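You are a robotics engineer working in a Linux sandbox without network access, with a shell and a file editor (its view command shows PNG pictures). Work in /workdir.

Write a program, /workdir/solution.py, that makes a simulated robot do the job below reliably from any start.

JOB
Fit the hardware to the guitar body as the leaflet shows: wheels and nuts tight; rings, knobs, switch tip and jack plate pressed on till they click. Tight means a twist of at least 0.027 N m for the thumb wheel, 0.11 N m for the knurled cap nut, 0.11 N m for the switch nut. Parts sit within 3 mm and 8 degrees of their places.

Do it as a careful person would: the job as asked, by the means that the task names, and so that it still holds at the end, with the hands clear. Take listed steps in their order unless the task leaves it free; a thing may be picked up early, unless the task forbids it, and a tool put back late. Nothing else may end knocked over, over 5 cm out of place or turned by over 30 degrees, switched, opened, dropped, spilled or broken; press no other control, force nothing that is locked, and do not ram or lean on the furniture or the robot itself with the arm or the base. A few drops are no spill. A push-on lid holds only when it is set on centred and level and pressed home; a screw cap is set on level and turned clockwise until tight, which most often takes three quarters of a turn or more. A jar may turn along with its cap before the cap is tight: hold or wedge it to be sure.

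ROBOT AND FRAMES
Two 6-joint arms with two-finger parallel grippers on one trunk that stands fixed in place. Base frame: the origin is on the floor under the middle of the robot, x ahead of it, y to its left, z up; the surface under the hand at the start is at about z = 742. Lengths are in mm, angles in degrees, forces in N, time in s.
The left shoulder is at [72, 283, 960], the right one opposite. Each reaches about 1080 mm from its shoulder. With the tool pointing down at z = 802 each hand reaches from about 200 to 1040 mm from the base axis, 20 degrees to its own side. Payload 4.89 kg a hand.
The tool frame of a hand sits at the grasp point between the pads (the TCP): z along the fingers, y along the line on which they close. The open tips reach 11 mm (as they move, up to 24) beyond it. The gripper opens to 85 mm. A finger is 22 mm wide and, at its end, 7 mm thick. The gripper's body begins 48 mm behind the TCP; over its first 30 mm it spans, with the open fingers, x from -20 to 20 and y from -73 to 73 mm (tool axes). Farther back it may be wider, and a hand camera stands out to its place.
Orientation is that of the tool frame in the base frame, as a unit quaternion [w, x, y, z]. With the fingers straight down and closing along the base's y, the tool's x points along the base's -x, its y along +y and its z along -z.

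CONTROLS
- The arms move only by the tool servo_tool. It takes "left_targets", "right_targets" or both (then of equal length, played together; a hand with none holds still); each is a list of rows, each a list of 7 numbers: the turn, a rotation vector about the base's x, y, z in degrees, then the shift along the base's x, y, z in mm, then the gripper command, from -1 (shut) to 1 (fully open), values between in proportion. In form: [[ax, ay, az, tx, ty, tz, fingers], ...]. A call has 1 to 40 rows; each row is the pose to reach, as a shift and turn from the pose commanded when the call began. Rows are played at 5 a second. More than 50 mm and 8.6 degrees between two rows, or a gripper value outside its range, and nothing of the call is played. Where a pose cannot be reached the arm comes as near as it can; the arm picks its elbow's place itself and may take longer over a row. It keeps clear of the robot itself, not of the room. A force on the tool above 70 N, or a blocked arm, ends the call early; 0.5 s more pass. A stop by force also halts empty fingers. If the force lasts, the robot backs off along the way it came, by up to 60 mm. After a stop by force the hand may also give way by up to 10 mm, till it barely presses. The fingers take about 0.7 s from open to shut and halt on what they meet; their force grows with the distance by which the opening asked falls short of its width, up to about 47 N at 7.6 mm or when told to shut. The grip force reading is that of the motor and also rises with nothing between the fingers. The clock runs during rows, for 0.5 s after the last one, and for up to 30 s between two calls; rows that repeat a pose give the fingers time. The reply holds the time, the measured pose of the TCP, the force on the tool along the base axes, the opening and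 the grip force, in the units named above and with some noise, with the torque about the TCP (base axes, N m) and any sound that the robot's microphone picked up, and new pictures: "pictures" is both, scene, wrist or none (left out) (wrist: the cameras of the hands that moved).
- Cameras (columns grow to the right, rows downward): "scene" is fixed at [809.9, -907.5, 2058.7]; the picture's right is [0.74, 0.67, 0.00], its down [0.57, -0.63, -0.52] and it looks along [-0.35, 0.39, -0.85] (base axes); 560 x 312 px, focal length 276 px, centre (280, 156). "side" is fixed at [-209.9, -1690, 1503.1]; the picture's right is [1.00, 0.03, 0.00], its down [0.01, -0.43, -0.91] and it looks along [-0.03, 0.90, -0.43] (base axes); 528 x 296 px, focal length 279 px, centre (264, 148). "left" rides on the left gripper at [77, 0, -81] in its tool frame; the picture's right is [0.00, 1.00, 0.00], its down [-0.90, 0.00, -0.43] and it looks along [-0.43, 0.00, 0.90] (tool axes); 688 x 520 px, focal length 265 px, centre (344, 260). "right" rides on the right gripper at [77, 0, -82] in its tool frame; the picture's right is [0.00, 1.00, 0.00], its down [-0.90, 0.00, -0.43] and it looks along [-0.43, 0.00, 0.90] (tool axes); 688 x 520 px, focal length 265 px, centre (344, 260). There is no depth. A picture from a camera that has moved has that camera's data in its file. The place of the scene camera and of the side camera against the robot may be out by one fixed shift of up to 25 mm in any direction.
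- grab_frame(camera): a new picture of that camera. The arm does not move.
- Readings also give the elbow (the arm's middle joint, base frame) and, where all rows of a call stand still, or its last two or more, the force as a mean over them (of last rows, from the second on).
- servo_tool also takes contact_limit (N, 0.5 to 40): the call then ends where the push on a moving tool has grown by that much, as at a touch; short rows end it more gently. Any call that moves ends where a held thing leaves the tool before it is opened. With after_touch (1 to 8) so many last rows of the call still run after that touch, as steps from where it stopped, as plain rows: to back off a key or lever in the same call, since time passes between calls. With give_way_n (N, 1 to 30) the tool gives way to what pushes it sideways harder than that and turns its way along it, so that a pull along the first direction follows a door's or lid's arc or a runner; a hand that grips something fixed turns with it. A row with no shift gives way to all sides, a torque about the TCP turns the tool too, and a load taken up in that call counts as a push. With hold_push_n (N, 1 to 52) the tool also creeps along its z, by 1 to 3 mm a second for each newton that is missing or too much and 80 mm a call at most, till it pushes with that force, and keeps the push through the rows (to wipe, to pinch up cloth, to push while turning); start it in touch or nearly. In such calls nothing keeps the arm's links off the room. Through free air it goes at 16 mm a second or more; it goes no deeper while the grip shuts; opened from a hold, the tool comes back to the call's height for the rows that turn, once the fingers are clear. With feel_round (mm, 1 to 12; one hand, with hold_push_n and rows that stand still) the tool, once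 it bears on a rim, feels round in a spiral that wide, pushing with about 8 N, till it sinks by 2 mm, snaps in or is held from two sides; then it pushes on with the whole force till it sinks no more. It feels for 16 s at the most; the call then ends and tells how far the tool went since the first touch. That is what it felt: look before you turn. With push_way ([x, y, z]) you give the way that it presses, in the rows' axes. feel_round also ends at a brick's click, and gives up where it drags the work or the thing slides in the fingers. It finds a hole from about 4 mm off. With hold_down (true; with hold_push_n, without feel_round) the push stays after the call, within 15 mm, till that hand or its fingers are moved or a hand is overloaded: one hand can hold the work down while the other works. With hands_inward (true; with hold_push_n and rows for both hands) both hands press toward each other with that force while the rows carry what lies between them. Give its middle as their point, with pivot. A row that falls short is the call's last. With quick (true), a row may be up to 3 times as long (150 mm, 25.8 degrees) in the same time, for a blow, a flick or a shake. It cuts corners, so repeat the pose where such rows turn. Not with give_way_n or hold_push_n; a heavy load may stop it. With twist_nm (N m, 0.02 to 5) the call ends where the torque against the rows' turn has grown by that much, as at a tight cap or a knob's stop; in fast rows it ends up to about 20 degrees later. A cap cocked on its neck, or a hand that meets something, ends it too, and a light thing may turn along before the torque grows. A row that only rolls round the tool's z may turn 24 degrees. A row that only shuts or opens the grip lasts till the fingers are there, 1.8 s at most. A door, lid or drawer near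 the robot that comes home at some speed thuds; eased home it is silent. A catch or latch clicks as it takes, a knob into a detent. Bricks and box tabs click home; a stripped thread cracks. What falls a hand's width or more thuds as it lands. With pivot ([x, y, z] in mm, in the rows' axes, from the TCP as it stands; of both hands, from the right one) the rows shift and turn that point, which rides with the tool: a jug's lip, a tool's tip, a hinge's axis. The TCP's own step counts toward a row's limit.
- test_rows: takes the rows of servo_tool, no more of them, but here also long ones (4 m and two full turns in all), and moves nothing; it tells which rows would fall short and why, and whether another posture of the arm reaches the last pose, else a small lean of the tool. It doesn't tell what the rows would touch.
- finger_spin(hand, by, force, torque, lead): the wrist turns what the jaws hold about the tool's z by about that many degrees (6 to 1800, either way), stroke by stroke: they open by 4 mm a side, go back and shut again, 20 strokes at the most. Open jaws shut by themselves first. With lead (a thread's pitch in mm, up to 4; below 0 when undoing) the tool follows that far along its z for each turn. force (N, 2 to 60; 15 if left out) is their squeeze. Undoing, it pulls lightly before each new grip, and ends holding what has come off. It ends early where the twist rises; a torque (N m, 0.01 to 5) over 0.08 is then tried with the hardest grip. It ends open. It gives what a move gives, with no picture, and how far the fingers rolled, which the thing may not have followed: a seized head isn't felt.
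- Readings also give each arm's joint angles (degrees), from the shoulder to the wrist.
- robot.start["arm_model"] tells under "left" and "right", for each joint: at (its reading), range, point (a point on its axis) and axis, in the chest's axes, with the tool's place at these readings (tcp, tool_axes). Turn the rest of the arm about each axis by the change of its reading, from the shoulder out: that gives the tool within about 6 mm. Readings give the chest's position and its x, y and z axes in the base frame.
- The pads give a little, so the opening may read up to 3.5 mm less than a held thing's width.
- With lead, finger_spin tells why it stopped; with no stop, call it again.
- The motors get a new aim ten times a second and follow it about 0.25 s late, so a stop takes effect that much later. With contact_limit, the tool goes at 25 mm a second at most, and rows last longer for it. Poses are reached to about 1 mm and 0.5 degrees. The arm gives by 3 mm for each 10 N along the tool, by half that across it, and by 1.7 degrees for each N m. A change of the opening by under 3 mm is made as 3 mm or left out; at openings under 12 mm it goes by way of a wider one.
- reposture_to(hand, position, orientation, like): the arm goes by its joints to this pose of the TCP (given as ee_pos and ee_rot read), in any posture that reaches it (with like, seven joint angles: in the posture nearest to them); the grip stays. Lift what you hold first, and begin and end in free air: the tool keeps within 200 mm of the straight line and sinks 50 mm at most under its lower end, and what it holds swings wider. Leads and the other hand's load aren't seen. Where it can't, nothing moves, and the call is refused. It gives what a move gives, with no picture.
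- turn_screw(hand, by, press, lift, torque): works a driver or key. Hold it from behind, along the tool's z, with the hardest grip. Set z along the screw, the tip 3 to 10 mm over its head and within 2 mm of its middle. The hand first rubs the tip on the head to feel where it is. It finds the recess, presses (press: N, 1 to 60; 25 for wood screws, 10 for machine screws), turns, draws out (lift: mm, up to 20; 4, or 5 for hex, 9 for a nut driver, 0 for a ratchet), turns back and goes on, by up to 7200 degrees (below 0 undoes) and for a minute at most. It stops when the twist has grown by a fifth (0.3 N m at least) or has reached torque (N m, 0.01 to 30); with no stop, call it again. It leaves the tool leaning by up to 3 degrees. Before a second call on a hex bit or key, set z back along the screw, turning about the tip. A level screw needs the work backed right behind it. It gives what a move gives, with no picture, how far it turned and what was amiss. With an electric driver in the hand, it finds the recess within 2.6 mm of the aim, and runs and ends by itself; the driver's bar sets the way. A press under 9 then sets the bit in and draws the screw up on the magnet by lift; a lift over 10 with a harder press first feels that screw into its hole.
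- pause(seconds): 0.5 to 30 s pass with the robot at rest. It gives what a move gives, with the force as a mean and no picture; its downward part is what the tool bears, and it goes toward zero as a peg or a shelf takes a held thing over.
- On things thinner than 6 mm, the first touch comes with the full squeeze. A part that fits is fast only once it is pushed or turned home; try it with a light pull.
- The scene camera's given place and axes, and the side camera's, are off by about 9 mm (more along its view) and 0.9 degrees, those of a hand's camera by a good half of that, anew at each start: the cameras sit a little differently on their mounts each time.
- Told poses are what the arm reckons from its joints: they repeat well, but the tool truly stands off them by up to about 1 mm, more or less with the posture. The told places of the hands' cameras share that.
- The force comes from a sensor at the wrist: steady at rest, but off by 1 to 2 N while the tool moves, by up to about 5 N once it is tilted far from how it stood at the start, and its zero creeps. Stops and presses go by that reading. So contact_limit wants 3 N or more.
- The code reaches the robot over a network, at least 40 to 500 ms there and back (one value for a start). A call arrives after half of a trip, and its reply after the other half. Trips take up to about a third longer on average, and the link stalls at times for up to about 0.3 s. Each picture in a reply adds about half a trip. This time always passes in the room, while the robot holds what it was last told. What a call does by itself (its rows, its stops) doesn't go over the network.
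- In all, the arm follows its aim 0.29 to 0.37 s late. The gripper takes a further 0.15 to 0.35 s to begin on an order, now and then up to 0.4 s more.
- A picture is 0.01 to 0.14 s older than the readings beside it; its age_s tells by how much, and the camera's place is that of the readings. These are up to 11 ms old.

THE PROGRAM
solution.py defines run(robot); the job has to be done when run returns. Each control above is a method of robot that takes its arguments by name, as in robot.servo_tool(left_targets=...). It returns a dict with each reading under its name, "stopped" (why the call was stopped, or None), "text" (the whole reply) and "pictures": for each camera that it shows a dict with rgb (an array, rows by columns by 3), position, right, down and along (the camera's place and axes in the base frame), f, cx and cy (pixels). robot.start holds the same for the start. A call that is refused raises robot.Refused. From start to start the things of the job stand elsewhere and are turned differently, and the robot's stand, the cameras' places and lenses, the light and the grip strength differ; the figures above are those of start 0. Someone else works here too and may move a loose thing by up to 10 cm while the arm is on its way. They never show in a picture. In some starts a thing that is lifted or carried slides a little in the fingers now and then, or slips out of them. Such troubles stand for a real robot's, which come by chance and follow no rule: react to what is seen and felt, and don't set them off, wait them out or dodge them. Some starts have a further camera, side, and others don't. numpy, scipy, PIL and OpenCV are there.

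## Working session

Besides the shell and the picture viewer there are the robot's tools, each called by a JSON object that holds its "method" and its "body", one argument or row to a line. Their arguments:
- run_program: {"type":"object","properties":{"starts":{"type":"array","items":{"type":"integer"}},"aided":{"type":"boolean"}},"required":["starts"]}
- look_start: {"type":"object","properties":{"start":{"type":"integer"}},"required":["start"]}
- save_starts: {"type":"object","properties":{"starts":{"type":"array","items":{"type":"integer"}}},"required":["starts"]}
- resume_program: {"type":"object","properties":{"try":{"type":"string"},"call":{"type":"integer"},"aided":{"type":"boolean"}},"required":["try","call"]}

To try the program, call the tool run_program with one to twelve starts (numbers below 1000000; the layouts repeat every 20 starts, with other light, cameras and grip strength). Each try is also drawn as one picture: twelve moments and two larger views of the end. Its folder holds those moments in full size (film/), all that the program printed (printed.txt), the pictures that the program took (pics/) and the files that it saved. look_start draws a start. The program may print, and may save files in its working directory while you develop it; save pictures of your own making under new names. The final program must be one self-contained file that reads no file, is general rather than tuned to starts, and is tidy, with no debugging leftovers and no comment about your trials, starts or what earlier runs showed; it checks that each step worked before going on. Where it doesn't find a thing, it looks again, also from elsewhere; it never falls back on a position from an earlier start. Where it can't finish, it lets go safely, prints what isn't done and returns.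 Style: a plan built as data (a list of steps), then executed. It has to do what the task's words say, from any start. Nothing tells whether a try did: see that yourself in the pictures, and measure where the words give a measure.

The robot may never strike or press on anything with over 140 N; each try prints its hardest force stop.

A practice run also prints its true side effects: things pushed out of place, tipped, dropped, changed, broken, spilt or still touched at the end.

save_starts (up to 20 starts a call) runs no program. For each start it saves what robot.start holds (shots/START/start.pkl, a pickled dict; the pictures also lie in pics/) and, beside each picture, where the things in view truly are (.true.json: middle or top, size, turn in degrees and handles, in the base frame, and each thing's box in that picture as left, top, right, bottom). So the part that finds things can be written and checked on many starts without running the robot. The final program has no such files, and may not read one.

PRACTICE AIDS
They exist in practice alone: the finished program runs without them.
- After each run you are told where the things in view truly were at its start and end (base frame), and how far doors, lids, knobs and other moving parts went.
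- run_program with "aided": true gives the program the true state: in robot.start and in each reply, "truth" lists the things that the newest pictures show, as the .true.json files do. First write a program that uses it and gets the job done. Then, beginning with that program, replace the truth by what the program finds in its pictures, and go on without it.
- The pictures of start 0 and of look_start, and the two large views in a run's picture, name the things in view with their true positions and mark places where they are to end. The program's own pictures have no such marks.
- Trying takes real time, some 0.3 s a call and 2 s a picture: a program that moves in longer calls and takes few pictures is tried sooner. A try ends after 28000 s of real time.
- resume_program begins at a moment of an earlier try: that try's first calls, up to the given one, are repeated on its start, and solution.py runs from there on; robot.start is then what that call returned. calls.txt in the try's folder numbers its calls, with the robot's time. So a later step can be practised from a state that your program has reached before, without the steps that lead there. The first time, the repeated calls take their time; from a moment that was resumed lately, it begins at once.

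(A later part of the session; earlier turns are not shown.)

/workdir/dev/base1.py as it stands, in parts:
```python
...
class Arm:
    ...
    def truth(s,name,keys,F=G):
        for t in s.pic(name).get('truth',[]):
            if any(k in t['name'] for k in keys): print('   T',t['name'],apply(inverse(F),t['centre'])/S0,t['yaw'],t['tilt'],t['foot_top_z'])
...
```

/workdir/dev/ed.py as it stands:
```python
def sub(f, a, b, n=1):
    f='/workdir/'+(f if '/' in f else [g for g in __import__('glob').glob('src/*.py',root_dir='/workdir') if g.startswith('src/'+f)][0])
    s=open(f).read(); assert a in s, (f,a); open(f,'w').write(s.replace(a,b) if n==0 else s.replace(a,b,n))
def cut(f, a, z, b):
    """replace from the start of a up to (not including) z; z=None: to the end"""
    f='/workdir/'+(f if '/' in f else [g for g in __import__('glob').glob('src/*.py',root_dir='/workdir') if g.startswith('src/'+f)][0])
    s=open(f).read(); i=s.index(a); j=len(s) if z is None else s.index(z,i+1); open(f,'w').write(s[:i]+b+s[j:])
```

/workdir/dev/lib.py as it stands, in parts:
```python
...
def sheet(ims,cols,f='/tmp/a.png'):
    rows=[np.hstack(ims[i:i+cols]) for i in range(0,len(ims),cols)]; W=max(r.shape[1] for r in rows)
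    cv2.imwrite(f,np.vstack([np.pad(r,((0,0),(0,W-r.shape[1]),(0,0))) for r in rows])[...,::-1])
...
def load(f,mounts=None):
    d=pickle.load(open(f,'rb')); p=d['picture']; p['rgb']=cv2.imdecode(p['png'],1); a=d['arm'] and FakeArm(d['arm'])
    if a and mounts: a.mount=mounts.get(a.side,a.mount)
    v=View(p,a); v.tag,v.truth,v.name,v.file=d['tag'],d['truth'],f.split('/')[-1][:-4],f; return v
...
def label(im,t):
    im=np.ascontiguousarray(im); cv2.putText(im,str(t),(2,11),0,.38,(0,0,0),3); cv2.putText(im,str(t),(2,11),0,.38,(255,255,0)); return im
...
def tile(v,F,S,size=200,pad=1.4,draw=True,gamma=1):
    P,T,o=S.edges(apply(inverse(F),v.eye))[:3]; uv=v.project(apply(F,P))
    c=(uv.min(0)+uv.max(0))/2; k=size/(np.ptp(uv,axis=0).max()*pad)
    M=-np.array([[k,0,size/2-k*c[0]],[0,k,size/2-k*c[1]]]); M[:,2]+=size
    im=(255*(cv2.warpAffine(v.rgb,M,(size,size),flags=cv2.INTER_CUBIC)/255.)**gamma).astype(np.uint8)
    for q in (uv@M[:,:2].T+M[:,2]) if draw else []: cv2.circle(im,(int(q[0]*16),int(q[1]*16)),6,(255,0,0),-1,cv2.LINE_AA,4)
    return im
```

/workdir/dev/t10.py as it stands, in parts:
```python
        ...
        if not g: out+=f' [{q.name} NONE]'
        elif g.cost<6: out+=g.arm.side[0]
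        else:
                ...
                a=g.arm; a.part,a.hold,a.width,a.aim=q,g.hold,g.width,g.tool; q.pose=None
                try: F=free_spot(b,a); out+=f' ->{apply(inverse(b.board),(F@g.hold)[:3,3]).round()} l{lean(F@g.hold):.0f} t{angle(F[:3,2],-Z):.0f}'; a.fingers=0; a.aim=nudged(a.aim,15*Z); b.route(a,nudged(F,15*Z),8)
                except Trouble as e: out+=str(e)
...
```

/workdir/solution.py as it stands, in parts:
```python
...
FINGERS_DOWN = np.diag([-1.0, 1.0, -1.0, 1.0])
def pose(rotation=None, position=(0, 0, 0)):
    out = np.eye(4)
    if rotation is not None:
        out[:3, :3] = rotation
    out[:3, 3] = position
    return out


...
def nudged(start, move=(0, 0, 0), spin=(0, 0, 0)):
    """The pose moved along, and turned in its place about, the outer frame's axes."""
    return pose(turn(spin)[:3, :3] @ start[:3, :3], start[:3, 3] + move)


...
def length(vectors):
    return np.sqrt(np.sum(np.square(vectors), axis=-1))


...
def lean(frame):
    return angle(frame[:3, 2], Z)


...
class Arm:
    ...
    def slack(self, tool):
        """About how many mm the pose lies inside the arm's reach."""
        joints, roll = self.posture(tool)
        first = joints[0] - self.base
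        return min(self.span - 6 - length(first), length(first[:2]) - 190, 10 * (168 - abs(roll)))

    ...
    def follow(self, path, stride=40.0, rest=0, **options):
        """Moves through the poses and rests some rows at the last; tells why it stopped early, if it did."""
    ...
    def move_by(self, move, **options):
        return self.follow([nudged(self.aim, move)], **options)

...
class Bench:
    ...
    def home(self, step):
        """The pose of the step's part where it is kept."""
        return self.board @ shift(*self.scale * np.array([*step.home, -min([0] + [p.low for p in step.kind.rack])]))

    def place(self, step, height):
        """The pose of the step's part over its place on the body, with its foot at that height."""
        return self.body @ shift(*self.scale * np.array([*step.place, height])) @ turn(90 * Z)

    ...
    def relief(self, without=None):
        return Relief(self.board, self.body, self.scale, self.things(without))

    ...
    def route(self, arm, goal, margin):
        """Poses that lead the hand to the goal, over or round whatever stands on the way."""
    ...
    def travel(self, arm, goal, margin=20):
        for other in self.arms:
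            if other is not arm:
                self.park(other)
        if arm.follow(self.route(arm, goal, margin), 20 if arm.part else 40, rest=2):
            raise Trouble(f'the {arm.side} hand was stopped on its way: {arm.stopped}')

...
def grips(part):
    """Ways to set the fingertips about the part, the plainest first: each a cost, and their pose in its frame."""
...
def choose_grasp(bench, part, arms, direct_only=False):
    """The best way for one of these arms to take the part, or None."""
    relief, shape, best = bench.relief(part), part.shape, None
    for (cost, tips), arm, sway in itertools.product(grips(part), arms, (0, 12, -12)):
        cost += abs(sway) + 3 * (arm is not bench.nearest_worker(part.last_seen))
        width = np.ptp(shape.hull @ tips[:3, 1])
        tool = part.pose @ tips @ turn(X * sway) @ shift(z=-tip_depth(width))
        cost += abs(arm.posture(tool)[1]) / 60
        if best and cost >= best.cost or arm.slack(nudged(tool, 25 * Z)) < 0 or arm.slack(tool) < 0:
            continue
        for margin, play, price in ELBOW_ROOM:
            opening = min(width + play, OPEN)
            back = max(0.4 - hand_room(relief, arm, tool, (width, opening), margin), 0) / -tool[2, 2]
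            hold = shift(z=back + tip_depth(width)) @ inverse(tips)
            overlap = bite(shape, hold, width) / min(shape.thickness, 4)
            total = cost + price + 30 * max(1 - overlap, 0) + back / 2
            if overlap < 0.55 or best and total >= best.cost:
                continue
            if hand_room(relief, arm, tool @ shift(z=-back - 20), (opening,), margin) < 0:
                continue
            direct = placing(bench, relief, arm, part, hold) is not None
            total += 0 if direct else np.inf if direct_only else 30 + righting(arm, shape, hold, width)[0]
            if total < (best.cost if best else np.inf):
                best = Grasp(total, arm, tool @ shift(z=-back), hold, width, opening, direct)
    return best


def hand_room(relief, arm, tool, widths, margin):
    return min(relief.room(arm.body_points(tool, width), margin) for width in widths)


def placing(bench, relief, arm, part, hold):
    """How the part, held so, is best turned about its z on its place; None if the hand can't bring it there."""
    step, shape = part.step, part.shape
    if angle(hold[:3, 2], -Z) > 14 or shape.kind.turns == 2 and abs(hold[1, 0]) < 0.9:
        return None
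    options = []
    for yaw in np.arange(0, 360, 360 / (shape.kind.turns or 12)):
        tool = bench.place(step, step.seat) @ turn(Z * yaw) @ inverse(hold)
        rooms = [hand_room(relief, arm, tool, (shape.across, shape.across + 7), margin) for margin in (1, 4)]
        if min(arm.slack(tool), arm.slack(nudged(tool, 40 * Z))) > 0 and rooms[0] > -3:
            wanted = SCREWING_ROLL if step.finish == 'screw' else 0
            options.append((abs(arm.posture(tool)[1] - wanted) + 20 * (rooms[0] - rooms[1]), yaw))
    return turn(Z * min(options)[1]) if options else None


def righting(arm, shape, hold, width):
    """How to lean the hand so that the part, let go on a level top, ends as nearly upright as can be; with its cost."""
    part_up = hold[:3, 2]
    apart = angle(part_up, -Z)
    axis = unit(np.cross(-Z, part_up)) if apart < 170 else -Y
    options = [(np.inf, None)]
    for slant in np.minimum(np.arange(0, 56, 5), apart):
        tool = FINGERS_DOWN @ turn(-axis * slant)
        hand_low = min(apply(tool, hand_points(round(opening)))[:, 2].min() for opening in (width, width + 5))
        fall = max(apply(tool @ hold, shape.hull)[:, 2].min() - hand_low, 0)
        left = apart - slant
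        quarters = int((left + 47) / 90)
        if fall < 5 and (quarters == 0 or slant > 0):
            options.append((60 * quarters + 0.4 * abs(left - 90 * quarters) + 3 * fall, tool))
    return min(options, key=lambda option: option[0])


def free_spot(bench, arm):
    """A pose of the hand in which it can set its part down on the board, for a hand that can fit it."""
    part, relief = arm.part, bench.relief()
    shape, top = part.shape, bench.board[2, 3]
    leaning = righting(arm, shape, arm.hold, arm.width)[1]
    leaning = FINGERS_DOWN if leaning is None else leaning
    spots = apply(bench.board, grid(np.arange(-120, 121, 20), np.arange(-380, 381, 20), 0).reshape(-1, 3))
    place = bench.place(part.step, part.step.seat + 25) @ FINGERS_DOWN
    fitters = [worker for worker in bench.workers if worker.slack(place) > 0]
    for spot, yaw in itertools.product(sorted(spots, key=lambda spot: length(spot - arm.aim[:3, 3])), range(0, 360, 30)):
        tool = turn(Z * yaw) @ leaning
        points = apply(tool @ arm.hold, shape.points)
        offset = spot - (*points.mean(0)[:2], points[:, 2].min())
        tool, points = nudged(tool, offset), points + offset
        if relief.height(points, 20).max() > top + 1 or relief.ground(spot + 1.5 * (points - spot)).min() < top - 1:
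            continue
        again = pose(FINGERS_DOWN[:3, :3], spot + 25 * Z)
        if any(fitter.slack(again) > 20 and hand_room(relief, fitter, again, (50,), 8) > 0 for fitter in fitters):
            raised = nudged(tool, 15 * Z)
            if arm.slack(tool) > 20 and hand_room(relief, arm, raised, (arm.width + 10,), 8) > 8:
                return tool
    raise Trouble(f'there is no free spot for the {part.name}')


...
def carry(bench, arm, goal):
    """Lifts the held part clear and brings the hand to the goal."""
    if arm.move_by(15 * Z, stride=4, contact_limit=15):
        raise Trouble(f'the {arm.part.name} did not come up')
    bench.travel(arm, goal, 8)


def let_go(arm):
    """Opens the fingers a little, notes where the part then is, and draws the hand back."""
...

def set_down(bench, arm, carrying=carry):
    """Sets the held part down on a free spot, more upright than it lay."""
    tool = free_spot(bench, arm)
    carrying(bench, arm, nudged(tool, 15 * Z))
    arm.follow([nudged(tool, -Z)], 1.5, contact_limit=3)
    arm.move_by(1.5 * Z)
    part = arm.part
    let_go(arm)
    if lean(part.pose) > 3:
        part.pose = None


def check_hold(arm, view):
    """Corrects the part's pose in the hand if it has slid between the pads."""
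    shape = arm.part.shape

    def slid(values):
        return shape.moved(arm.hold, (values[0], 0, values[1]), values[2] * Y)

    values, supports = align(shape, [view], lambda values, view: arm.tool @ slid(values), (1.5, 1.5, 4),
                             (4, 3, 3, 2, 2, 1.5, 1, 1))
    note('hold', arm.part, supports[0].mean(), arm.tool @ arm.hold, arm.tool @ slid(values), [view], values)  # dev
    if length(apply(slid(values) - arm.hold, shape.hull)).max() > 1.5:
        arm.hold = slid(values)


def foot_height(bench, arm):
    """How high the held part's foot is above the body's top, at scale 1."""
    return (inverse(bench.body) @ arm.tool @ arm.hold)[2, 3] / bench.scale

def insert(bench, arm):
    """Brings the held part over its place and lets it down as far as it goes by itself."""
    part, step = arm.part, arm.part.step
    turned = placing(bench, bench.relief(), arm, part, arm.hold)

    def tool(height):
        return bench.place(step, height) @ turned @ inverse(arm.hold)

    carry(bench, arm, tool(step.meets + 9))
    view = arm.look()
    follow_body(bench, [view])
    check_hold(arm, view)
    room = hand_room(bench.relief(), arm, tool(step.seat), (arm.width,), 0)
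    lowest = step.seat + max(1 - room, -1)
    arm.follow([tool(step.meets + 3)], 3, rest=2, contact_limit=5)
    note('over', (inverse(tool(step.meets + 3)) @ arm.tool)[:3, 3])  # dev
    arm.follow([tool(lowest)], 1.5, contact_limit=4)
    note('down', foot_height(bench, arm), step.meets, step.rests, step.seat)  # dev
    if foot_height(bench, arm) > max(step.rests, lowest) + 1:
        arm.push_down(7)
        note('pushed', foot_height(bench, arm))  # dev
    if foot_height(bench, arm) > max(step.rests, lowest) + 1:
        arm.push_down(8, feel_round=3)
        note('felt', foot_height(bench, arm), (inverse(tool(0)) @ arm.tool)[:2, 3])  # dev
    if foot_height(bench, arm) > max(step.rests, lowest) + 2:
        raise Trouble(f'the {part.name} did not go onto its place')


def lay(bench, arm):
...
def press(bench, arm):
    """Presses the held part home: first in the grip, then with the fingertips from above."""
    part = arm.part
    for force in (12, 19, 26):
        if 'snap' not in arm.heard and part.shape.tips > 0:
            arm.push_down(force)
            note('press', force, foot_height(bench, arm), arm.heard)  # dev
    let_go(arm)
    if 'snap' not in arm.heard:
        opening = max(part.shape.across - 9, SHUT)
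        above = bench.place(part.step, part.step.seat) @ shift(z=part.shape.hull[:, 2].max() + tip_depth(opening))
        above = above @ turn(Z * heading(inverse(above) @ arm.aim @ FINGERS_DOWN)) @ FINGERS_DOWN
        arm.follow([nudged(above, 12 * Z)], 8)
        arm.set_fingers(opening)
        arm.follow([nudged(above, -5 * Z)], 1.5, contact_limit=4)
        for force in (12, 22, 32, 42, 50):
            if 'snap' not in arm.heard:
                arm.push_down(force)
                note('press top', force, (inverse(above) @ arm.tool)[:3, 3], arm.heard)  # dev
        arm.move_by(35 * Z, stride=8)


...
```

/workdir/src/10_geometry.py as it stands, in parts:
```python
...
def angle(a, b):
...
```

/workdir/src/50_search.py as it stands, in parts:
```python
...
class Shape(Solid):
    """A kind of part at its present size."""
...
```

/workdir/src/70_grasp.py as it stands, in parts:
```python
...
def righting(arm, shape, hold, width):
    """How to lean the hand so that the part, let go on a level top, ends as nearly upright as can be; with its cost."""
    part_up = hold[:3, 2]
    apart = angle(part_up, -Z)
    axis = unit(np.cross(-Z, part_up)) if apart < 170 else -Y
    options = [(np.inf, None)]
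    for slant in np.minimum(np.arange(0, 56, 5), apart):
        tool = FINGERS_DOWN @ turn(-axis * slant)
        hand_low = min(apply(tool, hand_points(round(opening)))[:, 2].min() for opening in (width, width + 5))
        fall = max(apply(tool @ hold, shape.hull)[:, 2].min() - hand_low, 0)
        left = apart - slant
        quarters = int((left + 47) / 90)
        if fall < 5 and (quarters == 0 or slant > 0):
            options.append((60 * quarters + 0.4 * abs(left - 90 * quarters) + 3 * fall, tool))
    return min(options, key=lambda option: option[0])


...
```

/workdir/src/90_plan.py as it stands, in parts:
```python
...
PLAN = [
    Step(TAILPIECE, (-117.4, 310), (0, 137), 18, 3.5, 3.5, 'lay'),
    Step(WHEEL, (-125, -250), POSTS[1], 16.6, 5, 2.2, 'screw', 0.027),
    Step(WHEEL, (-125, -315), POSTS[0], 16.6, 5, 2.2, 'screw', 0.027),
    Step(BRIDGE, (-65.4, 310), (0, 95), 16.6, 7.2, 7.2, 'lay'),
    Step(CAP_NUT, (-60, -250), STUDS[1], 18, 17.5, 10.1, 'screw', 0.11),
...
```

```bash
cd /workdir && python3 - <<'EOF'
import sys; sys.path.insert(0,'dev')
from ed import *
sub('30',"""        return min(self.span - 6 - length(first), length(first[:2]) - 190, 10 * (168 - abs(roll)))""",
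"""        inner = length(first[:2]) + 0.55 * min(first[2], 160) - 165
        return min(self.span - 6 - length(first), inner, 10 * (168 - abs(roll)))""")
sub('70',"""    for (cost, tips), arm, sway in itertools.product(grips(part), arms, (0, 12, -12)):""",
"""    sways = [0] if bench.is_racked(part) else [0, 12, -12]
    for (cost, tips), arm, sway in itertools.product(grips(part), arms, sways):""")
sub('60',"""    def place(self""","""    def is_racked(self, part):
        return bool(part.step.kind.rack) and length((part.pose - self.home(part.step))[:3, 3]) < 5

    def place(self""")
sub('70',"""    options = []
    for yaw""","""    options, may_fall = [], np.clip(step.meets - step.seat - 4, 0, 7) * (step.finish != 'screw')
    for yaw""")
sub('70',"rooms[0] > -3","rooms[0] > -may_fall")
sub('70',"""        quarters = int((left + 47) / 90)
        if fall < 5 and (quarters == 0 or slant > 0):""","""        quarters = np.searchsorted((tipping - 8, 172 - tipping), left)
        if fall < 5:""")
sub('70',"""    options = [(np.inf, None)]
""","""    breadth = np.ptp(shape.hull @ hold[:3, :3].T @ np.cross(axis, part_up)) if apart > 1 else shape.across
    tipping = np.degrees(np.arctan2(breadth / 2, shape.middle[2]))
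    options = [(np.inf, FINGERS_DOWN)]
""")
sub('70',"""    leaning = FINGERS_DOWN if leaning is None else leaning
""","")
cut('80','def set_down','def check_hold','''def set_down(bench, arm):
    """Sets the held part down on a free spot, more upright than it lay."""
    part, tool = arm.part, free_spot(bench, arm)
    carry(bench, arm, pose(arm.aim[:3, :3], tool[:3, 3] + 25 * Z))
    bench.travel(arm, nudged(tool, 15 * Z), 8)
    arm.follow([nudged(tool, -Z)], 1.5, contact_limit=3)
    arm.move_by(1.5 * Z)
    let_go(arm)
    if lean(part.pose) > 3:
        part.pose = None


''')
sub('80',"""(arm.width,), 0)
    lowest = step.seat + max(1 - room, -1)""","""(arm.width, arm.width + 7), 0)
    lowest = step.seat + max(0.8 - room, -1)""")
sub('80',"""    for force in (12, 19, 26):
        if 'snap' not in arm.heard and part.shape.tips > 0:""","""    seated = nudged(arm.tool, Z * (part.step.seat - foot_height(bench, arm)))
    for force in (12, 19, 26) if hand_room(bench.relief(), arm, seated, (arm.width, arm.width + 7), 0) > 0.5 else ():
        if 'snap' not in arm.heard:""")
sub('dev/t10.py',"b.route(a,nudged(F,15*Z),8)","G=pose(a.aim[:3,:3],F[:3,3]+25*Z); b.route(a,G,8); a.aim=G; b.route(a,nudged(F,15*Z),8)")
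sub('dev/t10.py',"g.cost<6","g.cost<13")
EOF
python3 dev/t10.py; cat > dev/build.sh <<'EOF'
cd /workdir; cat src/*.py $* dev/hook.py > solution.py; python3 -m py_compile solution.py
EOF
sh dev/build.sh
```

```text
0 lrrlrrllllllrrrrrrrr 2s
1 lrrlrrllllllrrrrrrrr 2s
2 lrrlrrllllllrrrrrrrr 2s
3 lrrl [cap nut r c30 lean0 w14+14 ->[-100. -180.    0.] l0 t0]rl [black pickup l c62 lean45 w65+14 ->[-100.  360.    0.] l0 t45] [white pickup l c70 lean19 w65+14 ->[120. 240.   0.] l0 t15]lllrrrrrrrr 9s
4 lrrlrrl [black pickup l c84 lean19 w25+9 ->[-80. 374.   9.] l35 t55]llllrrrrrrrr 3s
5 rrrrrrrrrrrrrrrrrrrr 2s
6 lrrlrrl [black pickup l c58 lean45 w67+14 ->[-100.  380.    0.] l0 t45]llllrrrrrrrr 6s
7 rrrrrrrrrrrrrrrrrrrr 2s
8 lrrlrrllllllrrrrrrrr 2s
9 lrrlrrllllllrrrrrrrr 2s
10 lrrlrrll [white pickup l c69 lean15 w24+14 ->[115. 243.   9.] l35 t55]lllrrrrrrrr 3s
11 lrrlrrll [white pickup l c20 lean12 w17+9]lllrrrrrrrr 2s
12 lrrlrr [silver pickup l c35 lean0 w68+9 ->[120. 260.   0.] l0 t0] [black pickup l c38 lean0 w68+9 ->[120. 260.   0.] l0 t0]llllrrrrrrrr 3s
13 lrrllrll [white pickup l c68 lean30 w26+14 ->[120. 286.  13.] l35 t55]lllrrrrrrrr 3s
14 lrrlrrl [black pickup l c134 lean45 w69+5 ->[111. 264.   9.] l90 t45]llllrrrrrrrr 3s
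15  [tailpiece l c17 lean0 w18+9]rrlrr [silver pickup l c52 lean18 w68+14 ->[120. 260.   0.] l0 t25]lllllrrrrrrrr 3s
16 lrrlrrllllllrrrrrrrr 2s
17 lrrlrrllllllrrrrrrrr 2s
18 lrrlrrllllllrrrrrrrr 2s
19 lrrlrrllllllrrrrrrrr 2s
```

```bash
cd /workdir && python3 - <<'EOF'
import sys; sys.path.insert(0,'dev')
from ed import *
cut('70',"    breadth = np.ptp","    options = [(np.inf, F","")
sub('70',"""        left = apart - slant
        quarters = np.searchsorted((tipping - 8, 172 - tipping), left)
        if fall < 5:
            options.append((60 * quarters + 0.4 * abs(left - 90 * quarters) + 3 * fall, tool))""",
"""        up = (tool @ hold)[2, :3] / np.ptp(shape.hull, axis=0)
        quarters = np.searchsorted((37, 135), angle(up, Z))
        if fall < 5:
            options.append((60 * quarters + 0.4 * abs(apart - slant - 90 * quarters) + 3 * fall, tool))""")
EOF
python3 dev/t10.py | grep '\['; sh dev/build.sh
```

```text
3 lrrl [cap nut r c30 lean0 w14+14 ->[-100. -180.    0.] l0 t0]rl [black pickup l c62 lean45 w65+14 ->[-100.  360.    0.] l0 t45] [white pickup l c70 lean19 w65+14 ->[120. 240.   0.] l0 t15]lllrrrrrrrr 10s
4 lrrlrrl [black pickup l c108 lean46 w25+5 ->[-85. 377.  15.] l35 t55]llllrrrrrrrr 3s
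6 lrrlrrl [black pickup l c58 lean45 w67+14 ->[-100.  380.    0.] l0 t45]llllrrrrrrrr 6s
10 lrrlrrll [white pickup l c74 lean45 w24+14 ->[120. 266.  15.] l35 t55]lllrrrrrrrr 3s
11 lrrlrrll [white pickup l c20 lean12 w17+9]lllrrrrrrrr 2s
12 lrrlrr [silver pickup l c35 lean0 w68+9 ->[120. 260.   0.] l0 t0] [black pickup l c38 lean0 w68+9 ->[120. 260.   0.] l0 t0]llllrrrrrrrr 3s
13 lrrllrll [white pickup l c74 lean45 w26+14 ->[123. 265.  16.] l35 t55]lllrrrrrrrr 3s
14 lrrlrrl [black pickup l c134 lean45 w69+5 ->[111. 264.   9.] l90 t45]llllrrrrrrrr 3s
15  [tailpiece l c17 lean0 w18+9]rrlrr [silver pickup l c52 lean18 w68+14 ->[120. 260.   0.] l0 t25]lllllrrrrrrrr 3s
```

{"method": "run_program", "body": {
  "starts": [0,2,8],
  "aided": true
}}

```text
start 0: the program ran to its end; ended at 1690 s after 542 calls; force stops 0; side effects: none; picture: runs/014_start0/film.png
truly, at the start (base frame, mm): white pickup middle [871.0, 343.0, 755.0], turned 14.0 degrees; black pickup middle [569.0, 362.0, 769.0], turned -46.0 degrees; wide silver pickup middle [482.0, 201.0, 762.0], turned -6.0 degrees; guitar bridge middle [602.0, 256.0, 768.0], turned 4.0 degrees; tailpiece middle [552.0, 253.0, 769.0], turned 4.0 degrees; switch washer middle [587.0, -412.0, 763.0], turned -86.0 degrees; narrow pickup ring middle [792.0, 328.0, 765.0], turned 4.0 degrees; narrow pickup ring middle [734.0, 325.0, 765.0], turned 4.0 degrees; wide pickup ring middle [668.0, 321.0, 765.0], turned 4.0 degrees; thumb wheel middle [579.0, -287.0, 765.0], turned -86.0 degrees; knurled cap nut middle [641.0, -283.0, 770.0], turned -86.0 degrees; thumb wheel middle [583.0, -350.0, 765.0], turned -86.0 degrees; knurled cap nut middle [645.0, -346.0, 770.0], turned -86.0 degrees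; black knob middle [704.0, -279.0, 770.0], turned -86.0 degrees; black knob middle [708.0, -342.0, 770.0], turned -86.0 degrees; cream knob middle [767.0, -275.0, 770.0], turned -86.0 degrees
truly, at the end (base frame, mm): white pickup middle [691.0, -105.0, 794.0], turned 93.0 degrees; black pickup middle [688.0, -53.0, 794.0], turned -87.0 degrees; wide silver pickup middle [685.0, 5.0, 794.0], turned 93.0 degrees; guitar bridge middle [683.0, 50.0, 809.0], turned 93.0 degrees; tailpiece middle [681.0, 91.0, 806.0], turned 93.0 degrees; switch washer middle [587.0, -412.0, 763.0], turned -86.0 degrees; narrow pickup ring middle [691.0, -105.0, 799.0], turned 93.0 degrees; narrow pickup ring middle [688.0, -53.0, 799.0], turned 93.0 degrees; wide pickup ring middle [685.0, 5.0, 799.0], turned 93.0 degrees; thumb wheel middle [718.0, 52.0, 801.0], turned -148.0 degrees; knurled cap nut middle [720.0, 92.0, 814.0], turned 48.0 degrees; thumb wheel middle [647.0, 48.0, 801.0], turned -180.0 degrees; black knob middle [704.0, -279.0, 770.0], turned -86.0 degrees; black knob middle [708.0, -342.0, 770.0], turned -86.0 degrees; cream knob middle [767.0, -275.0, 770.0], turned -86.0 degrees; cream knob middle [771.0, -338.0, 770.0], turned -86.0 degrees
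silver pickup: the silver pickup does not sit on its place
jack plate: the hand did not get hold of the jack plate
jack plate: the hand did not get hold of the jack plate
jack plate: the hand did not get hold of the jack plate
jack plate: the hand did not get hold of the jack plate
jack plate: the hand did not get hold of the jack plate
jack plate: the hand did not get hold of the jack plate
jack plate: the hand did not get hold of the jack plate
jack plate: the hand did not get hold of the jack plate
Stopped: the jack plate could not be fitted
Not fitted: jack plate, switch washer, switch nut, switch tip, cream knob, cream knob, black knob, black knob

start 2: the program ran to its end; ended at 2197 s after 768 calls; force stops 0; side effects: none; picture: runs/014_start2/film.png
truly, at the start (base frame, mm): white pickup middle [586.0, 306.0, 761.0], turned -83.0 degrees; black pickup middle [474.0, 185.0, 748.0], turned 4.0 degrees; wide silver pickup middle [760.0, 182.0, 761.0], turned 66.0 degrees; guitar bridge middle [598.0, 202.0, 760.0], turned 1.0 degrees; tailpiece middle [550.0, 202.0, 761.0], turned 1.0 degrees; switch washer middle [553.0, -437.0, 756.0], turned -89.0 degrees; narrow pickup ring middle [783.0, 263.0, 757.0], turned 1.0 degrees; narrow pickup ring middle [728.0, 262.0, 757.0], turned 1.0 degrees; wide pickup ring middle [664.0, 262.0, 757.0], turned 1.0 degrees; thumb wheel middle [551.0, -316.0, 757.0], turned -89.0 degrees; knurled cap nut middle [611.0, -316.0, 762.0], turned -89.0 degrees; thumb wheel middle [552.0, -377.0, 757.0], turned -89.0 degrees; knurled cap nut middle [612.0, -376.0, 762.0], turned -89.0 degrees; black knob middle [671.0, -315.0, 763.0], turned -89.0 degrees; black knob middle [672.0, -375.0, 763.0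], turned -89.0 degrees; cream knob middle [732.0, -314.0, 763.0], turned -89.0 degrees
truly, at the end (base frame, mm): white pickup middle [586.0, 306.0, 761.0], turned -83.0 degrees; black pickup middle [474.0, 185.0, 748.0], turned 4.0 degrees; wide silver pickup middle [760.0, 182.0, 761.0], turned 66.0 degrees; guitar bridge middle [659.0, 0.0, 800.0], turned 92.0 degrees; tailpiece middle [657.0, 39.0, 797.0], turned 92.0 degrees; switch washer middle [553.0, -437.0, 756.0], turned -89.0 degrees; narrow pickup ring middle [783.0, 263.0, 757.0], turned 1.0 degrees; narrow pickup ring middle [728.0, 262.0, 757.0], turned 1.0 degrees; wide pickup ring middle [664.0, 262.0, 757.0], turned 1.0 degrees; thumb wheel middle [624.0, -1.0, 793.0], turned -19.0 degrees; knurled cap nut middle [612.0, -376.0, 762.0], turned -89.0 degrees; black knob middle [671.0, -315.0, 763.0], turned -89.0 degrees; black knob middle [672.0, -375.0, 763.0], turned -89.0 degrees; cream knob middle [732.0, -314.0, 763.0], turned -89.0 degrees; switch nut middle [613.0, -436.0, 758.0], turned -89.0 degrees; switch tip middle [673.0, -435.0, 763.0], turned -89.0 degrees
thumb wheel: the right hand was stopped on its way: stopped in row 4 (right hand): the held thing left the tool; the commanded pose is now the measured one
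cap nut: the cap nut did not come tight
cap nut: the cap nut is not where it was
cap nut: the cap nut is not where it was
cap nut: the hand did not get hold of the cap nut
cap nut: the hand did not get hold of the cap nut
cap nut: the cap nut is not where it was
cap nut: the hand did not get hold of the cap nut
cap nut: the cap nut is not where it was
Stopped: the cap nut could not be fitted
Not fitted: cap nut, cap nut, silver pickup, black pickup, white pickup, wide ring, narrow ring, narrow ring, jack plate, switch washer, switch nut, switch tip, cream knob, cream knob, black knob, black knob

start 8: the program ran to its end; ended at 560 s after 169 calls; force stops 1, the hardest at 79 N; side effects: none; picture: runs/014_start8/film.png
truly, at the start (base frame, mm): white pickup middle [821.0, 235.0, 758.0], turned 105.0 degrees; black pickup middle [890.0, 326.0, 745.0], turned 107.0 degrees; wide silver pickup middle [709.0, 209.0, 758.0], turned 3.0 degrees; guitar bridge middle [639.0, 250.0, 757.0], turned 3.0 degrees; tailpiece middle [590.0, 247.0, 758.0], turned 3.0 degrees; switch washer middle [619.0, -398.0, 752.0], turned -87.0 degrees; narrow pickup ring middle [824.0, 319.0, 754.0], turned 3.0 degrees; narrow pickup ring middle [768.0, 316.0, 754.0], turned 3.0 degrees; wide pickup ring middle [703.0, 313.0, 754.0], turned 3.0 degrees; thumb wheel middle [612.0, -277.0, 754.0], turned -87.0 degrees; knurled cap nut middle [673.0, -273.0, 759.0], turned -87.0 degrees; thumb wheel middle [616.0, -337.0, 754.0], turned -87.0 degrees; knurled cap nut middle [676.0, -334.0, 759.0], turned -87.0 degrees; black knob middle [734.0, -270.0, 759.0], turned -87.0 degrees; black knob middle [737.0, -331.0, 759.0], turned -87.0 degrees; cream knob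 middle [795.0, -267.0, 759.0], turned -87.0 degrees
truly, at the end (base frame, mm): white pickup middle [806.0, 102.0, 758.0], turned 112.0 degrees; black pickup middle [890.0, 326.0, 745.0], turned 107.0 degrees; wide silver pickup middle [693.0, 94.0, 758.0], turned 11.0 degrees; tailpiece middle [569.0, 111.0, 803.0], turned 95.0 degrees; switch washer middle [670.0, -547.0, 750.0], turned -80.0 degrees; narrow pickup ring middle [800.0, 188.0, 754.0], turned 9.0 degrees; narrow pickup ring middle [745.0, 179.0, 754.0], turned 10.0 degrees; wide pickup ring middle [682.0, 171.0, 754.0], turned 9.0 degrees; thumb wheel middle [608.0, 75.0, 804.0], turned 126.0 degrees; knurled cap nut middle [712.0, -417.0, 757.0], turned -112.0 degrees; thumb wheel middle [540.0, 70.0, 792.0], turned -138.0 degrees; knurled cap nut middle [721.0, -477.0, 757.0], turned -82.0 degrees; black knob middle [771.0, -408.0, 758.0], turned -137.0 degrees; black knob middle [781.0, -467.0, 757.0], turned -82.0 degrees; cream knob middle [831.0, -398.0, 758.0], turned -82.0 degrees; cream knob middle [841.0, -458.0, 757.0], turned -82.0 degrees
thumb wheel: the thumb wheel does not sit on its place
thumb wheel: the guitar body is not where it was
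Stopped: the left hand was stopped on its way: stopped in row 4 (left hand): the force on the tool passed its limit at 79 N (the readings are from after the stop); the commanded pose is now the measured one
Not fitted: thumb wheel, bridge, cap nut, cap nut, silver pickup, black pickup, white pickup, wide ring, narrow ring, narrow ring, jack plate, switch washer, switch nut, switch tip, cream knob, cream knob, black knob, black knob
```

```bash
cd /workdir; cat > dev/l.sh <<'EOF'
# l.sh run [from] [to]: notes only
grep -v '^  \. ' /workdir/runs/$1/log.txt | awk -v a=${2:-0} -v b=${3:-99999} '{t=$1+0} t>=a&&t<=b' | sed -e 's/ cpu[0-9]*//' -e 's/np.float64//g' -e 's/array//g' -e "s/'//g" -e 's/  */ /g' -e 's/the twist at the wrist rose to the torque asked for/TW/' | cut -c1-${4:-170}
EOF
cat > dev/m.sh <<'EOF'
# m.sh run from to: all lines
awk -v a=$2 -v b=$3 '{if($1=="."){if($2+0>0)t=$2+0}else t=$1+0} t>=a&&t<=b' /workdir/runs/$1/log.txt | sed -e 's/ cpu[0-9]*//' -e 's/np.float64//g' -e "s/'//g" -e 's/  */ /g' -e 's/the force on the tool changed by as much as was asked.*/TOUCH/' -e 's/\[ /[/g' | cut -c1-${4:-170}
EOF
sh dev/l.sh 014_start8
```

```text
66s coarse [ 8.1 8.17 -12.43 0. -0. 0.29 -0.05 -4.35 1.1 -4.86 0.37 -0.05 -0.43 3.5 6.29 2.16 -0.13 0.21 -0.21]
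66s calibrated [ 8.07 8.58 -13.48 0.05 0.05 -0.36 -0.02 -1.81 0.31 -0.48 0.29 -0.57 -0.18 5.45 4.41 4.66 -0.49 -0.19 0.17] [0.74 0.59 0.65 0.63 0.69 0.69 0.44 0.69 0.54 0
88s leads [((0.72), silver pickup, ([ 6., 245., 13.])), ((0.53), silver pickup, ([ 6., 246., 14.])), ((0.51), silver pickup, ([ 6., 251., 14.])), ((0.47), silver pickup, 
106s examine white pickup [v022, v023, v024] 0.88 d [0. 0. 0.] lean 0.0 (white pickup, ([0.2, 0.1, 0.6]), 0)
106s others [((0.39), silver pickup, 0), ((0.36), silver pickup, 3), ((0.22), silver pickup, 97), ((0.56), black pickup, 0), ((0.55), black pickup, 0), ((0.15), black pic
125s examine silver pickup [v025, v026, v027] 0.75 d [0. 0. 0.] lean 0.0 (wide silver pickup, ([ 0.4, -0.2, 0.4]), 0)
125s others [((0.75), silver pickup, 0), ((0.74), silver pickup, 0), ((0.33), silver pickup, 142), ((-0.04), black pickup, 9), ((0.19), black pickup, 0), ((0.08), black p
144s examine black pickup [v028, v029, v030] 0.69 d [0. 0. 0.] lean 0.0 (black pickup, ([ 0.4, -0.8, 0.6]), 0)
144s others [((0.68), black pickup, 0), ((0.69), black pickup, 0), ((0.18), black pickup, 90)]
157s inspect jack plate [v031, v032] 0.12 d [1.73 0.96 1.53] lean 0.0 (jack plate, ([40.7, 41. , -1.8]), 0)
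173s leads [((0.67), jack plate, ([ 111., -318., 9.])), ((0.67), jack plate, ([ 111., -318., 10.])), ((0.48), jack plate, ([ 177., -175., 46.])), ((0.48), jack plate, ([ 
191s examine jack plate [v038, v039, v040] 0.70 d [0. 0. 0.] lean 0.0 (cream knob, ([-46.2, 19.8, 5.7]), 0)
191s others [((0.7), jack plate, 0), ((0.7), jack plate, 0), ((0.59), jack plate, 8)]
191s STEP tailpiece
204s inspect tailpiece [v041, v042] 0.54 d [-0.31 0.13 0.69] lean 0.0 (tailpiece, ([-0.3, -0.7, 0.9]), 0)
212s took tailpiece 16.6 16.883 1.379 True [-0.25 0.41 -0.37]
218s body [-0.46 0.34 0.52 -0.09 -0.02 -0.12] 0.632
218s hold tailpiece [v043] 0.50 d [ 0.5 0.02 -0.22] lean 0.6 [-0.44 0.22 -0.59] (tailpiece, ([-1. , -0.9, 1.3]), 1)
221s over [ 0.1 0.42 -0.32]
224s down 4.393 18 3.5 3.5
237s inspect tailpiece [v044, v045] 0.56 d [-0.03 0.25 0.7 ] lean 0.0 (tailpiece, ([ 0.2, -0.5, 0.3]), 0)
237s misfit tailpiece 0.251 0.699 0.051
237s STEP thumb wheel
249s inspect thumb wheel [v046, v047] 0.61 d [-0.01 -0.03 0.91] lean 0.0 (thumb wheel, ([-0.2, 0.3, 0.1]), 0)
258s took thumb wheel 15.5 14.758 0.167 True [-0.64 0.19 -0.06]
270s body [ 0.22 -0.9 -0.37 0.01 0.04 0.21] 0.71
270s hold thumb wheel [v048] 0.82 d [-0.02 -0.1 -0.05] lean 1.2 [ 0.14 0.05 -1.03] (thumb wheel, ([0. , 0.4, 0.5]), 1)
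273s over [ 0.26 -0.22 0.07]
276s down 5.667 16.6 5 2.2
348s spin 951.0 True 4.173 TW 
360s spin 1.0 True 4.172 TW 
370s inspect thumb wheel [v049, v050] 0.57 d [-0.33 -0.06 1.68] lean 0.0 (thumb wheel, ([-0.1, 1.1, 0.3]), 0)
370s misfit thumb wheel 0.337 1.675 0.079
370s STEP thumb wheel
379s inspect thumb wheel [v051, v052] 0.67 d [-0.16 0.39 1.19] lean 0.0 (thumb wheel, ([ 0.6, 0.7, -0.2]), 0)
387s took thumb wheel 15.2 14.889 0.198 True [ 0.09 -0.51 -0.47]
396s body [-0.2 0.31 -0.16 0.02 0.01 0.09] 0.711
396s hold thumb wheel [v053] 0.87 d [-0.01 0.05 -0.15] lean 2.0 [ 0.01 0.15 -1.69] (thumb wheel, ([-0.3, 0.8, 0. ]), 0)
399s over [ 0.2 -0.46 -0.25]
402s down 5.475 16.6 5 2.2
464s spin 950.0 True 3.451 TW 
477s spin 0.0 True 3.451 TW 
487s inspect thumb wheel [v054, v055] 0.00 d [0.58 0.06 2.01] lean 0.0 (thumb wheel, ([-0.4, 0.7, 0. ]), 0)
487s TROUBLE the thumb wheel does not sit on its place
487s STEP thumb wheel
506s leads [((0.67), thumb wheel, ([-34., 86., 47.])), ((0.55), thumb wheel, ([-81., 144., 38.])), ((0.43), thumb wheel, ([19., 24., 44.])), ((0.42), thumb wheel, ([-16.,
525s examine thumb wheel [v059, v060, v061] 0.63 d [0. 0. 0.] lean 0.0 (thumb wheel, ([-0.2, -0.3, 0.7]), 0)
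525s others [((0.63), thumb wheel, 0), ((0.56), thumb wheel, 40), ((0.41), thumb wheel, 119)]
532s inspect thumb wheel [v062, v063] 0.59 d [-0.42 -0.04 0.6 ] lean 0.0 (thumb wheel, ([ 0.2, -0.3, 0.1]), 0)
541s took thumb wheel 15.5 15.052 0.043 True [-0.02 -0.39 0.15]
547s body [-0.92 1.31 0.09 -0.03 -0.02 -0.1 ] 0.123
547s body [-0.59 -0.14 0.44 0.01 -0.04 -1.53] 0.082
547s TROUBLE the guitar body is not where it was
560s end rss 241 views 65 calls 169
```

```bash
cd /workdir && sh dev/m.sh 014_start8 476 560 200; cat > dev/v.py <<'EOF'
# v.py run idx... : overlay of the fits that used these views (tiles); with 'f' prefix the full picture
import lib; from lib import *
def fits(run):
    f=open(f'/workdir/runs/{run}/fits.pkl','rb'); out=[]
    while True:
        try: out.append(pickle.load(f))
        except EOFError: return out
if __name__=='__main__':
  ims=[]; full=[]
  for a in sys.argv[1:]:
    if '_' in a: run=a; FS=fits(run); continue
    n=f"v{int(a.strip('fn')):03d}"; v=load(f'/workdir/runs/{run}/{n}.pkl')
    if a[0]=='f': full.append(label(v.rgb[:420],n)); continue
    for kind,i,s,score,before,after,names,*_ in FS:
        if n in names: ims.append(label(tile(v,after,Shape(PLAN[i].kind,s),230,2.2 if Shape(PLAN[i].kind,s).radius<20 else 1.4,a[0]!='n'),f'{n} {kind} {score:.2f}'))
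  sheet(full,2) if full else sheet(ims,5)
EOF
python3 dev/v.py 014_start8 46 47 48 49 50 54 55 59 60 61
```

```text
 . 476.8 r [677. 45.9 811.6] [-0.4 -0.2 -73.7] F [0. -0.4 0.5] M [0.05 0. -0.02] w 24.4 0.1 fingers rolled: 0.0 strokes: 2 stopped: the twist at the wrist rose to the torque asked for
477s spin 0.0 True 3.451 the twist at the wrist rose to the torque asked for 
 . 478.6 r [677.2 46.1 836.3] [-0.4 -0.2 -73.7] F [0.4 -0.4 0. ] M [0.06 0.05 -0.03] w 24.4 0.1 
 . 482.5 r [677. 46.1 848. ] [-0.1 -0.1 16.2] F [0.2 -0.5 0.1] M [0.08 0.03 -0.02] w 84.7 0.1 
 . v054 call 139
 . 486.8 r [677. 46.3 848.2] [-0.1 -0.1 -73.6] F [0.2 -0.7 0.7] M [0.1 0.02 -0.02] w 84.7 0.0 
 . v055 call 141
487s inspect thumb wheel [v054, v055] 0.00 d [0.58 0.06 2.01] lean 0.0 (thumb wheel, array([-0.4, 0.7, 0. ]), 0)
487s TROUBLE the thumb wheel does not sit on its place
487s STEP thumb wheel
 . 492.2 r [544.8 -566.7 1044.5] [0. 0. 0.1] F [0. -0.6 0.1] M [0.07 0.02 -0.02] w 84.7 0.1 
 . 496.4 l [676.5 45.4 883.2] [-0.3 0.1 89.4] F [-0.6 -0.4 -0.2] M [0.03 -0.06 0.01] w 84.7 0.1 
 . v056 call 144
 . 501.1 l [676.3 45.6 883.2] [0. 0.3 -20.3] F [-0.5 0. 0. ] M [-0.02 -0.04 0.02] w 84.7 0.0 
 . v057 call 146
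 . 505.7 l [676.8 46.1 884.3] [-0. 0.3 -130.5] F [0.1 0.5 -0.4] M [-0.09 0.04 0.01] w 84.7 0.0 
 . v058 call 148
506s leads [((0.67), thumb wheel, array([-34., 86., 47.])), ((0.55), thumb wheel, array([-81., 144., 38.])), ((0.43), thumb wheel, array([19., 24., 44.])), ((0.42), thumb wheel, array([-16., -20., 41.
 . 512.4 l [677. 46.7 863.6] [0. 0. 26.8] F [-0.9 0.6 -0.3] M [-0.11 -0.09 0.02] w 84.7 0.1 
 . 515.4 l [677.1 46.9 856.2] [0. 0. 89.4] F [-0.8 0.3 -0.1] M [-0.04 -0.08 0.01] w 84.7 0.1 
 . v059 call 151
 . 520.1 l [677.1 47.6 856.3] [0. 0.1 -20.3] F [-0.4 -0.4 0. ] M [0.05 -0.04 0.01] w 84.7 0.1 
 . v060 call 153
 . 524.8 l [677. 47.4 855.9] [-0. 0.3 -130.3] F [0. -0.3 -0.4] M [0.03 0.04 0.02] w 84.7 0.1 
 . v061 call 155
525s examine thumb wheel [v059, v060, v061] 0.63 d [0. 0. 0.] lean 0.0 (thumb wheel, array([-0.2, -0.3, 0.7]), 0)
525s others [((0.63), thumb wheel, 0), ((0.56), thumb wheel, 40), ((0.41), thumb wheel, 119)]
 . 528.1 l [677.5 47.2 848.7] [-0. 0.3 -98.9] F [-0.9 -0.3 -0.9] M [0.04 -0.11 0.03] w 84.7 0.0 
 . v062 call 157
 . 532.4 l [677.4 46.9 849.6] [0. 0. -8.9] F [-0.8 -0.5 -1. ] M [0.06 -0.08 0.01] w 84.7 0.0 
 . v063 call 159
532s inspect thumb wheel [v062, v063] 0.59 d [-0.42 -0.04 0.6 ] lean 0.0 (thumb wheel, array([0.2, -0.3, 0.1]), 0)
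 . 534.9 l [677.2 47. 842.1] [0. 0.1 -18.1] F [-0.5 -0.4 0.1] M [0.04 -0.04 0.03] w 28.9 0.2 
 . 538.9 l [676.7 46.9 811.7] [0. 0.1 -18.1] F [0.3 0.5 -0.8] M [-0.07 0.07 0.02] w 28.9 0.1 
 . 541.1 l [676.9 47.3 811.8] [0.1 0.1 -18.1] F [0.6 2.5 -0.6] M [0.03 -0.01 -0.02] w 15.5 48.9 
541s took thumb wheel 15.5 15.052 0.043 True [-0.02 -0.39 0.15]
 . 542.9 l [676.5 46.2 826.5] [-0.1 0.2 -18.1] F [1.2 -2.3 -15.1] M [0.08 0.06 -0.04] w 15.5 49.1 
 . 547.1 l [677.1 46.6 831.3] [0. 0.2 58.9] F [-0.9 -0.2 -13.6] M [0.08 -0.07 0.01] w 15.2 48.7 
 . v064 call 165
547s body [-0.92 1.31 0.09 -0.03 -0.02 -0.1 ] 0.123
547s body [-0.59 -0.14 0.44 0.01 -0.04 -1.53] 0.082
547s TROUBLE the guitar body is not where it was
 . 549.9 l [677.1 46.5 846.4] [0.1 0.4 58.9] F [-2.2 1.5 -14.6] M [0.05 -0.07 -0.02] w 3.7 46.1 
 . 554.9 l [643.2 -213.9 814.6] [1.1 -0.4 58.8] F [-21.9 32.4 29.3] M [0.65 0.31 0.07] w 3.7 45.2 
 . 556.5 l [642.7 -213.9 814.8] [1.3 0. 42. ] F [-5.3 6.4 -8.1] M [0.05 -0.02 0.03] w 3.7 45.5 stopped in row 4 (left hand): the force on the tool passed its limit at 79 N (the readings are from after
560s end rss 241 views 65 calls 169
```

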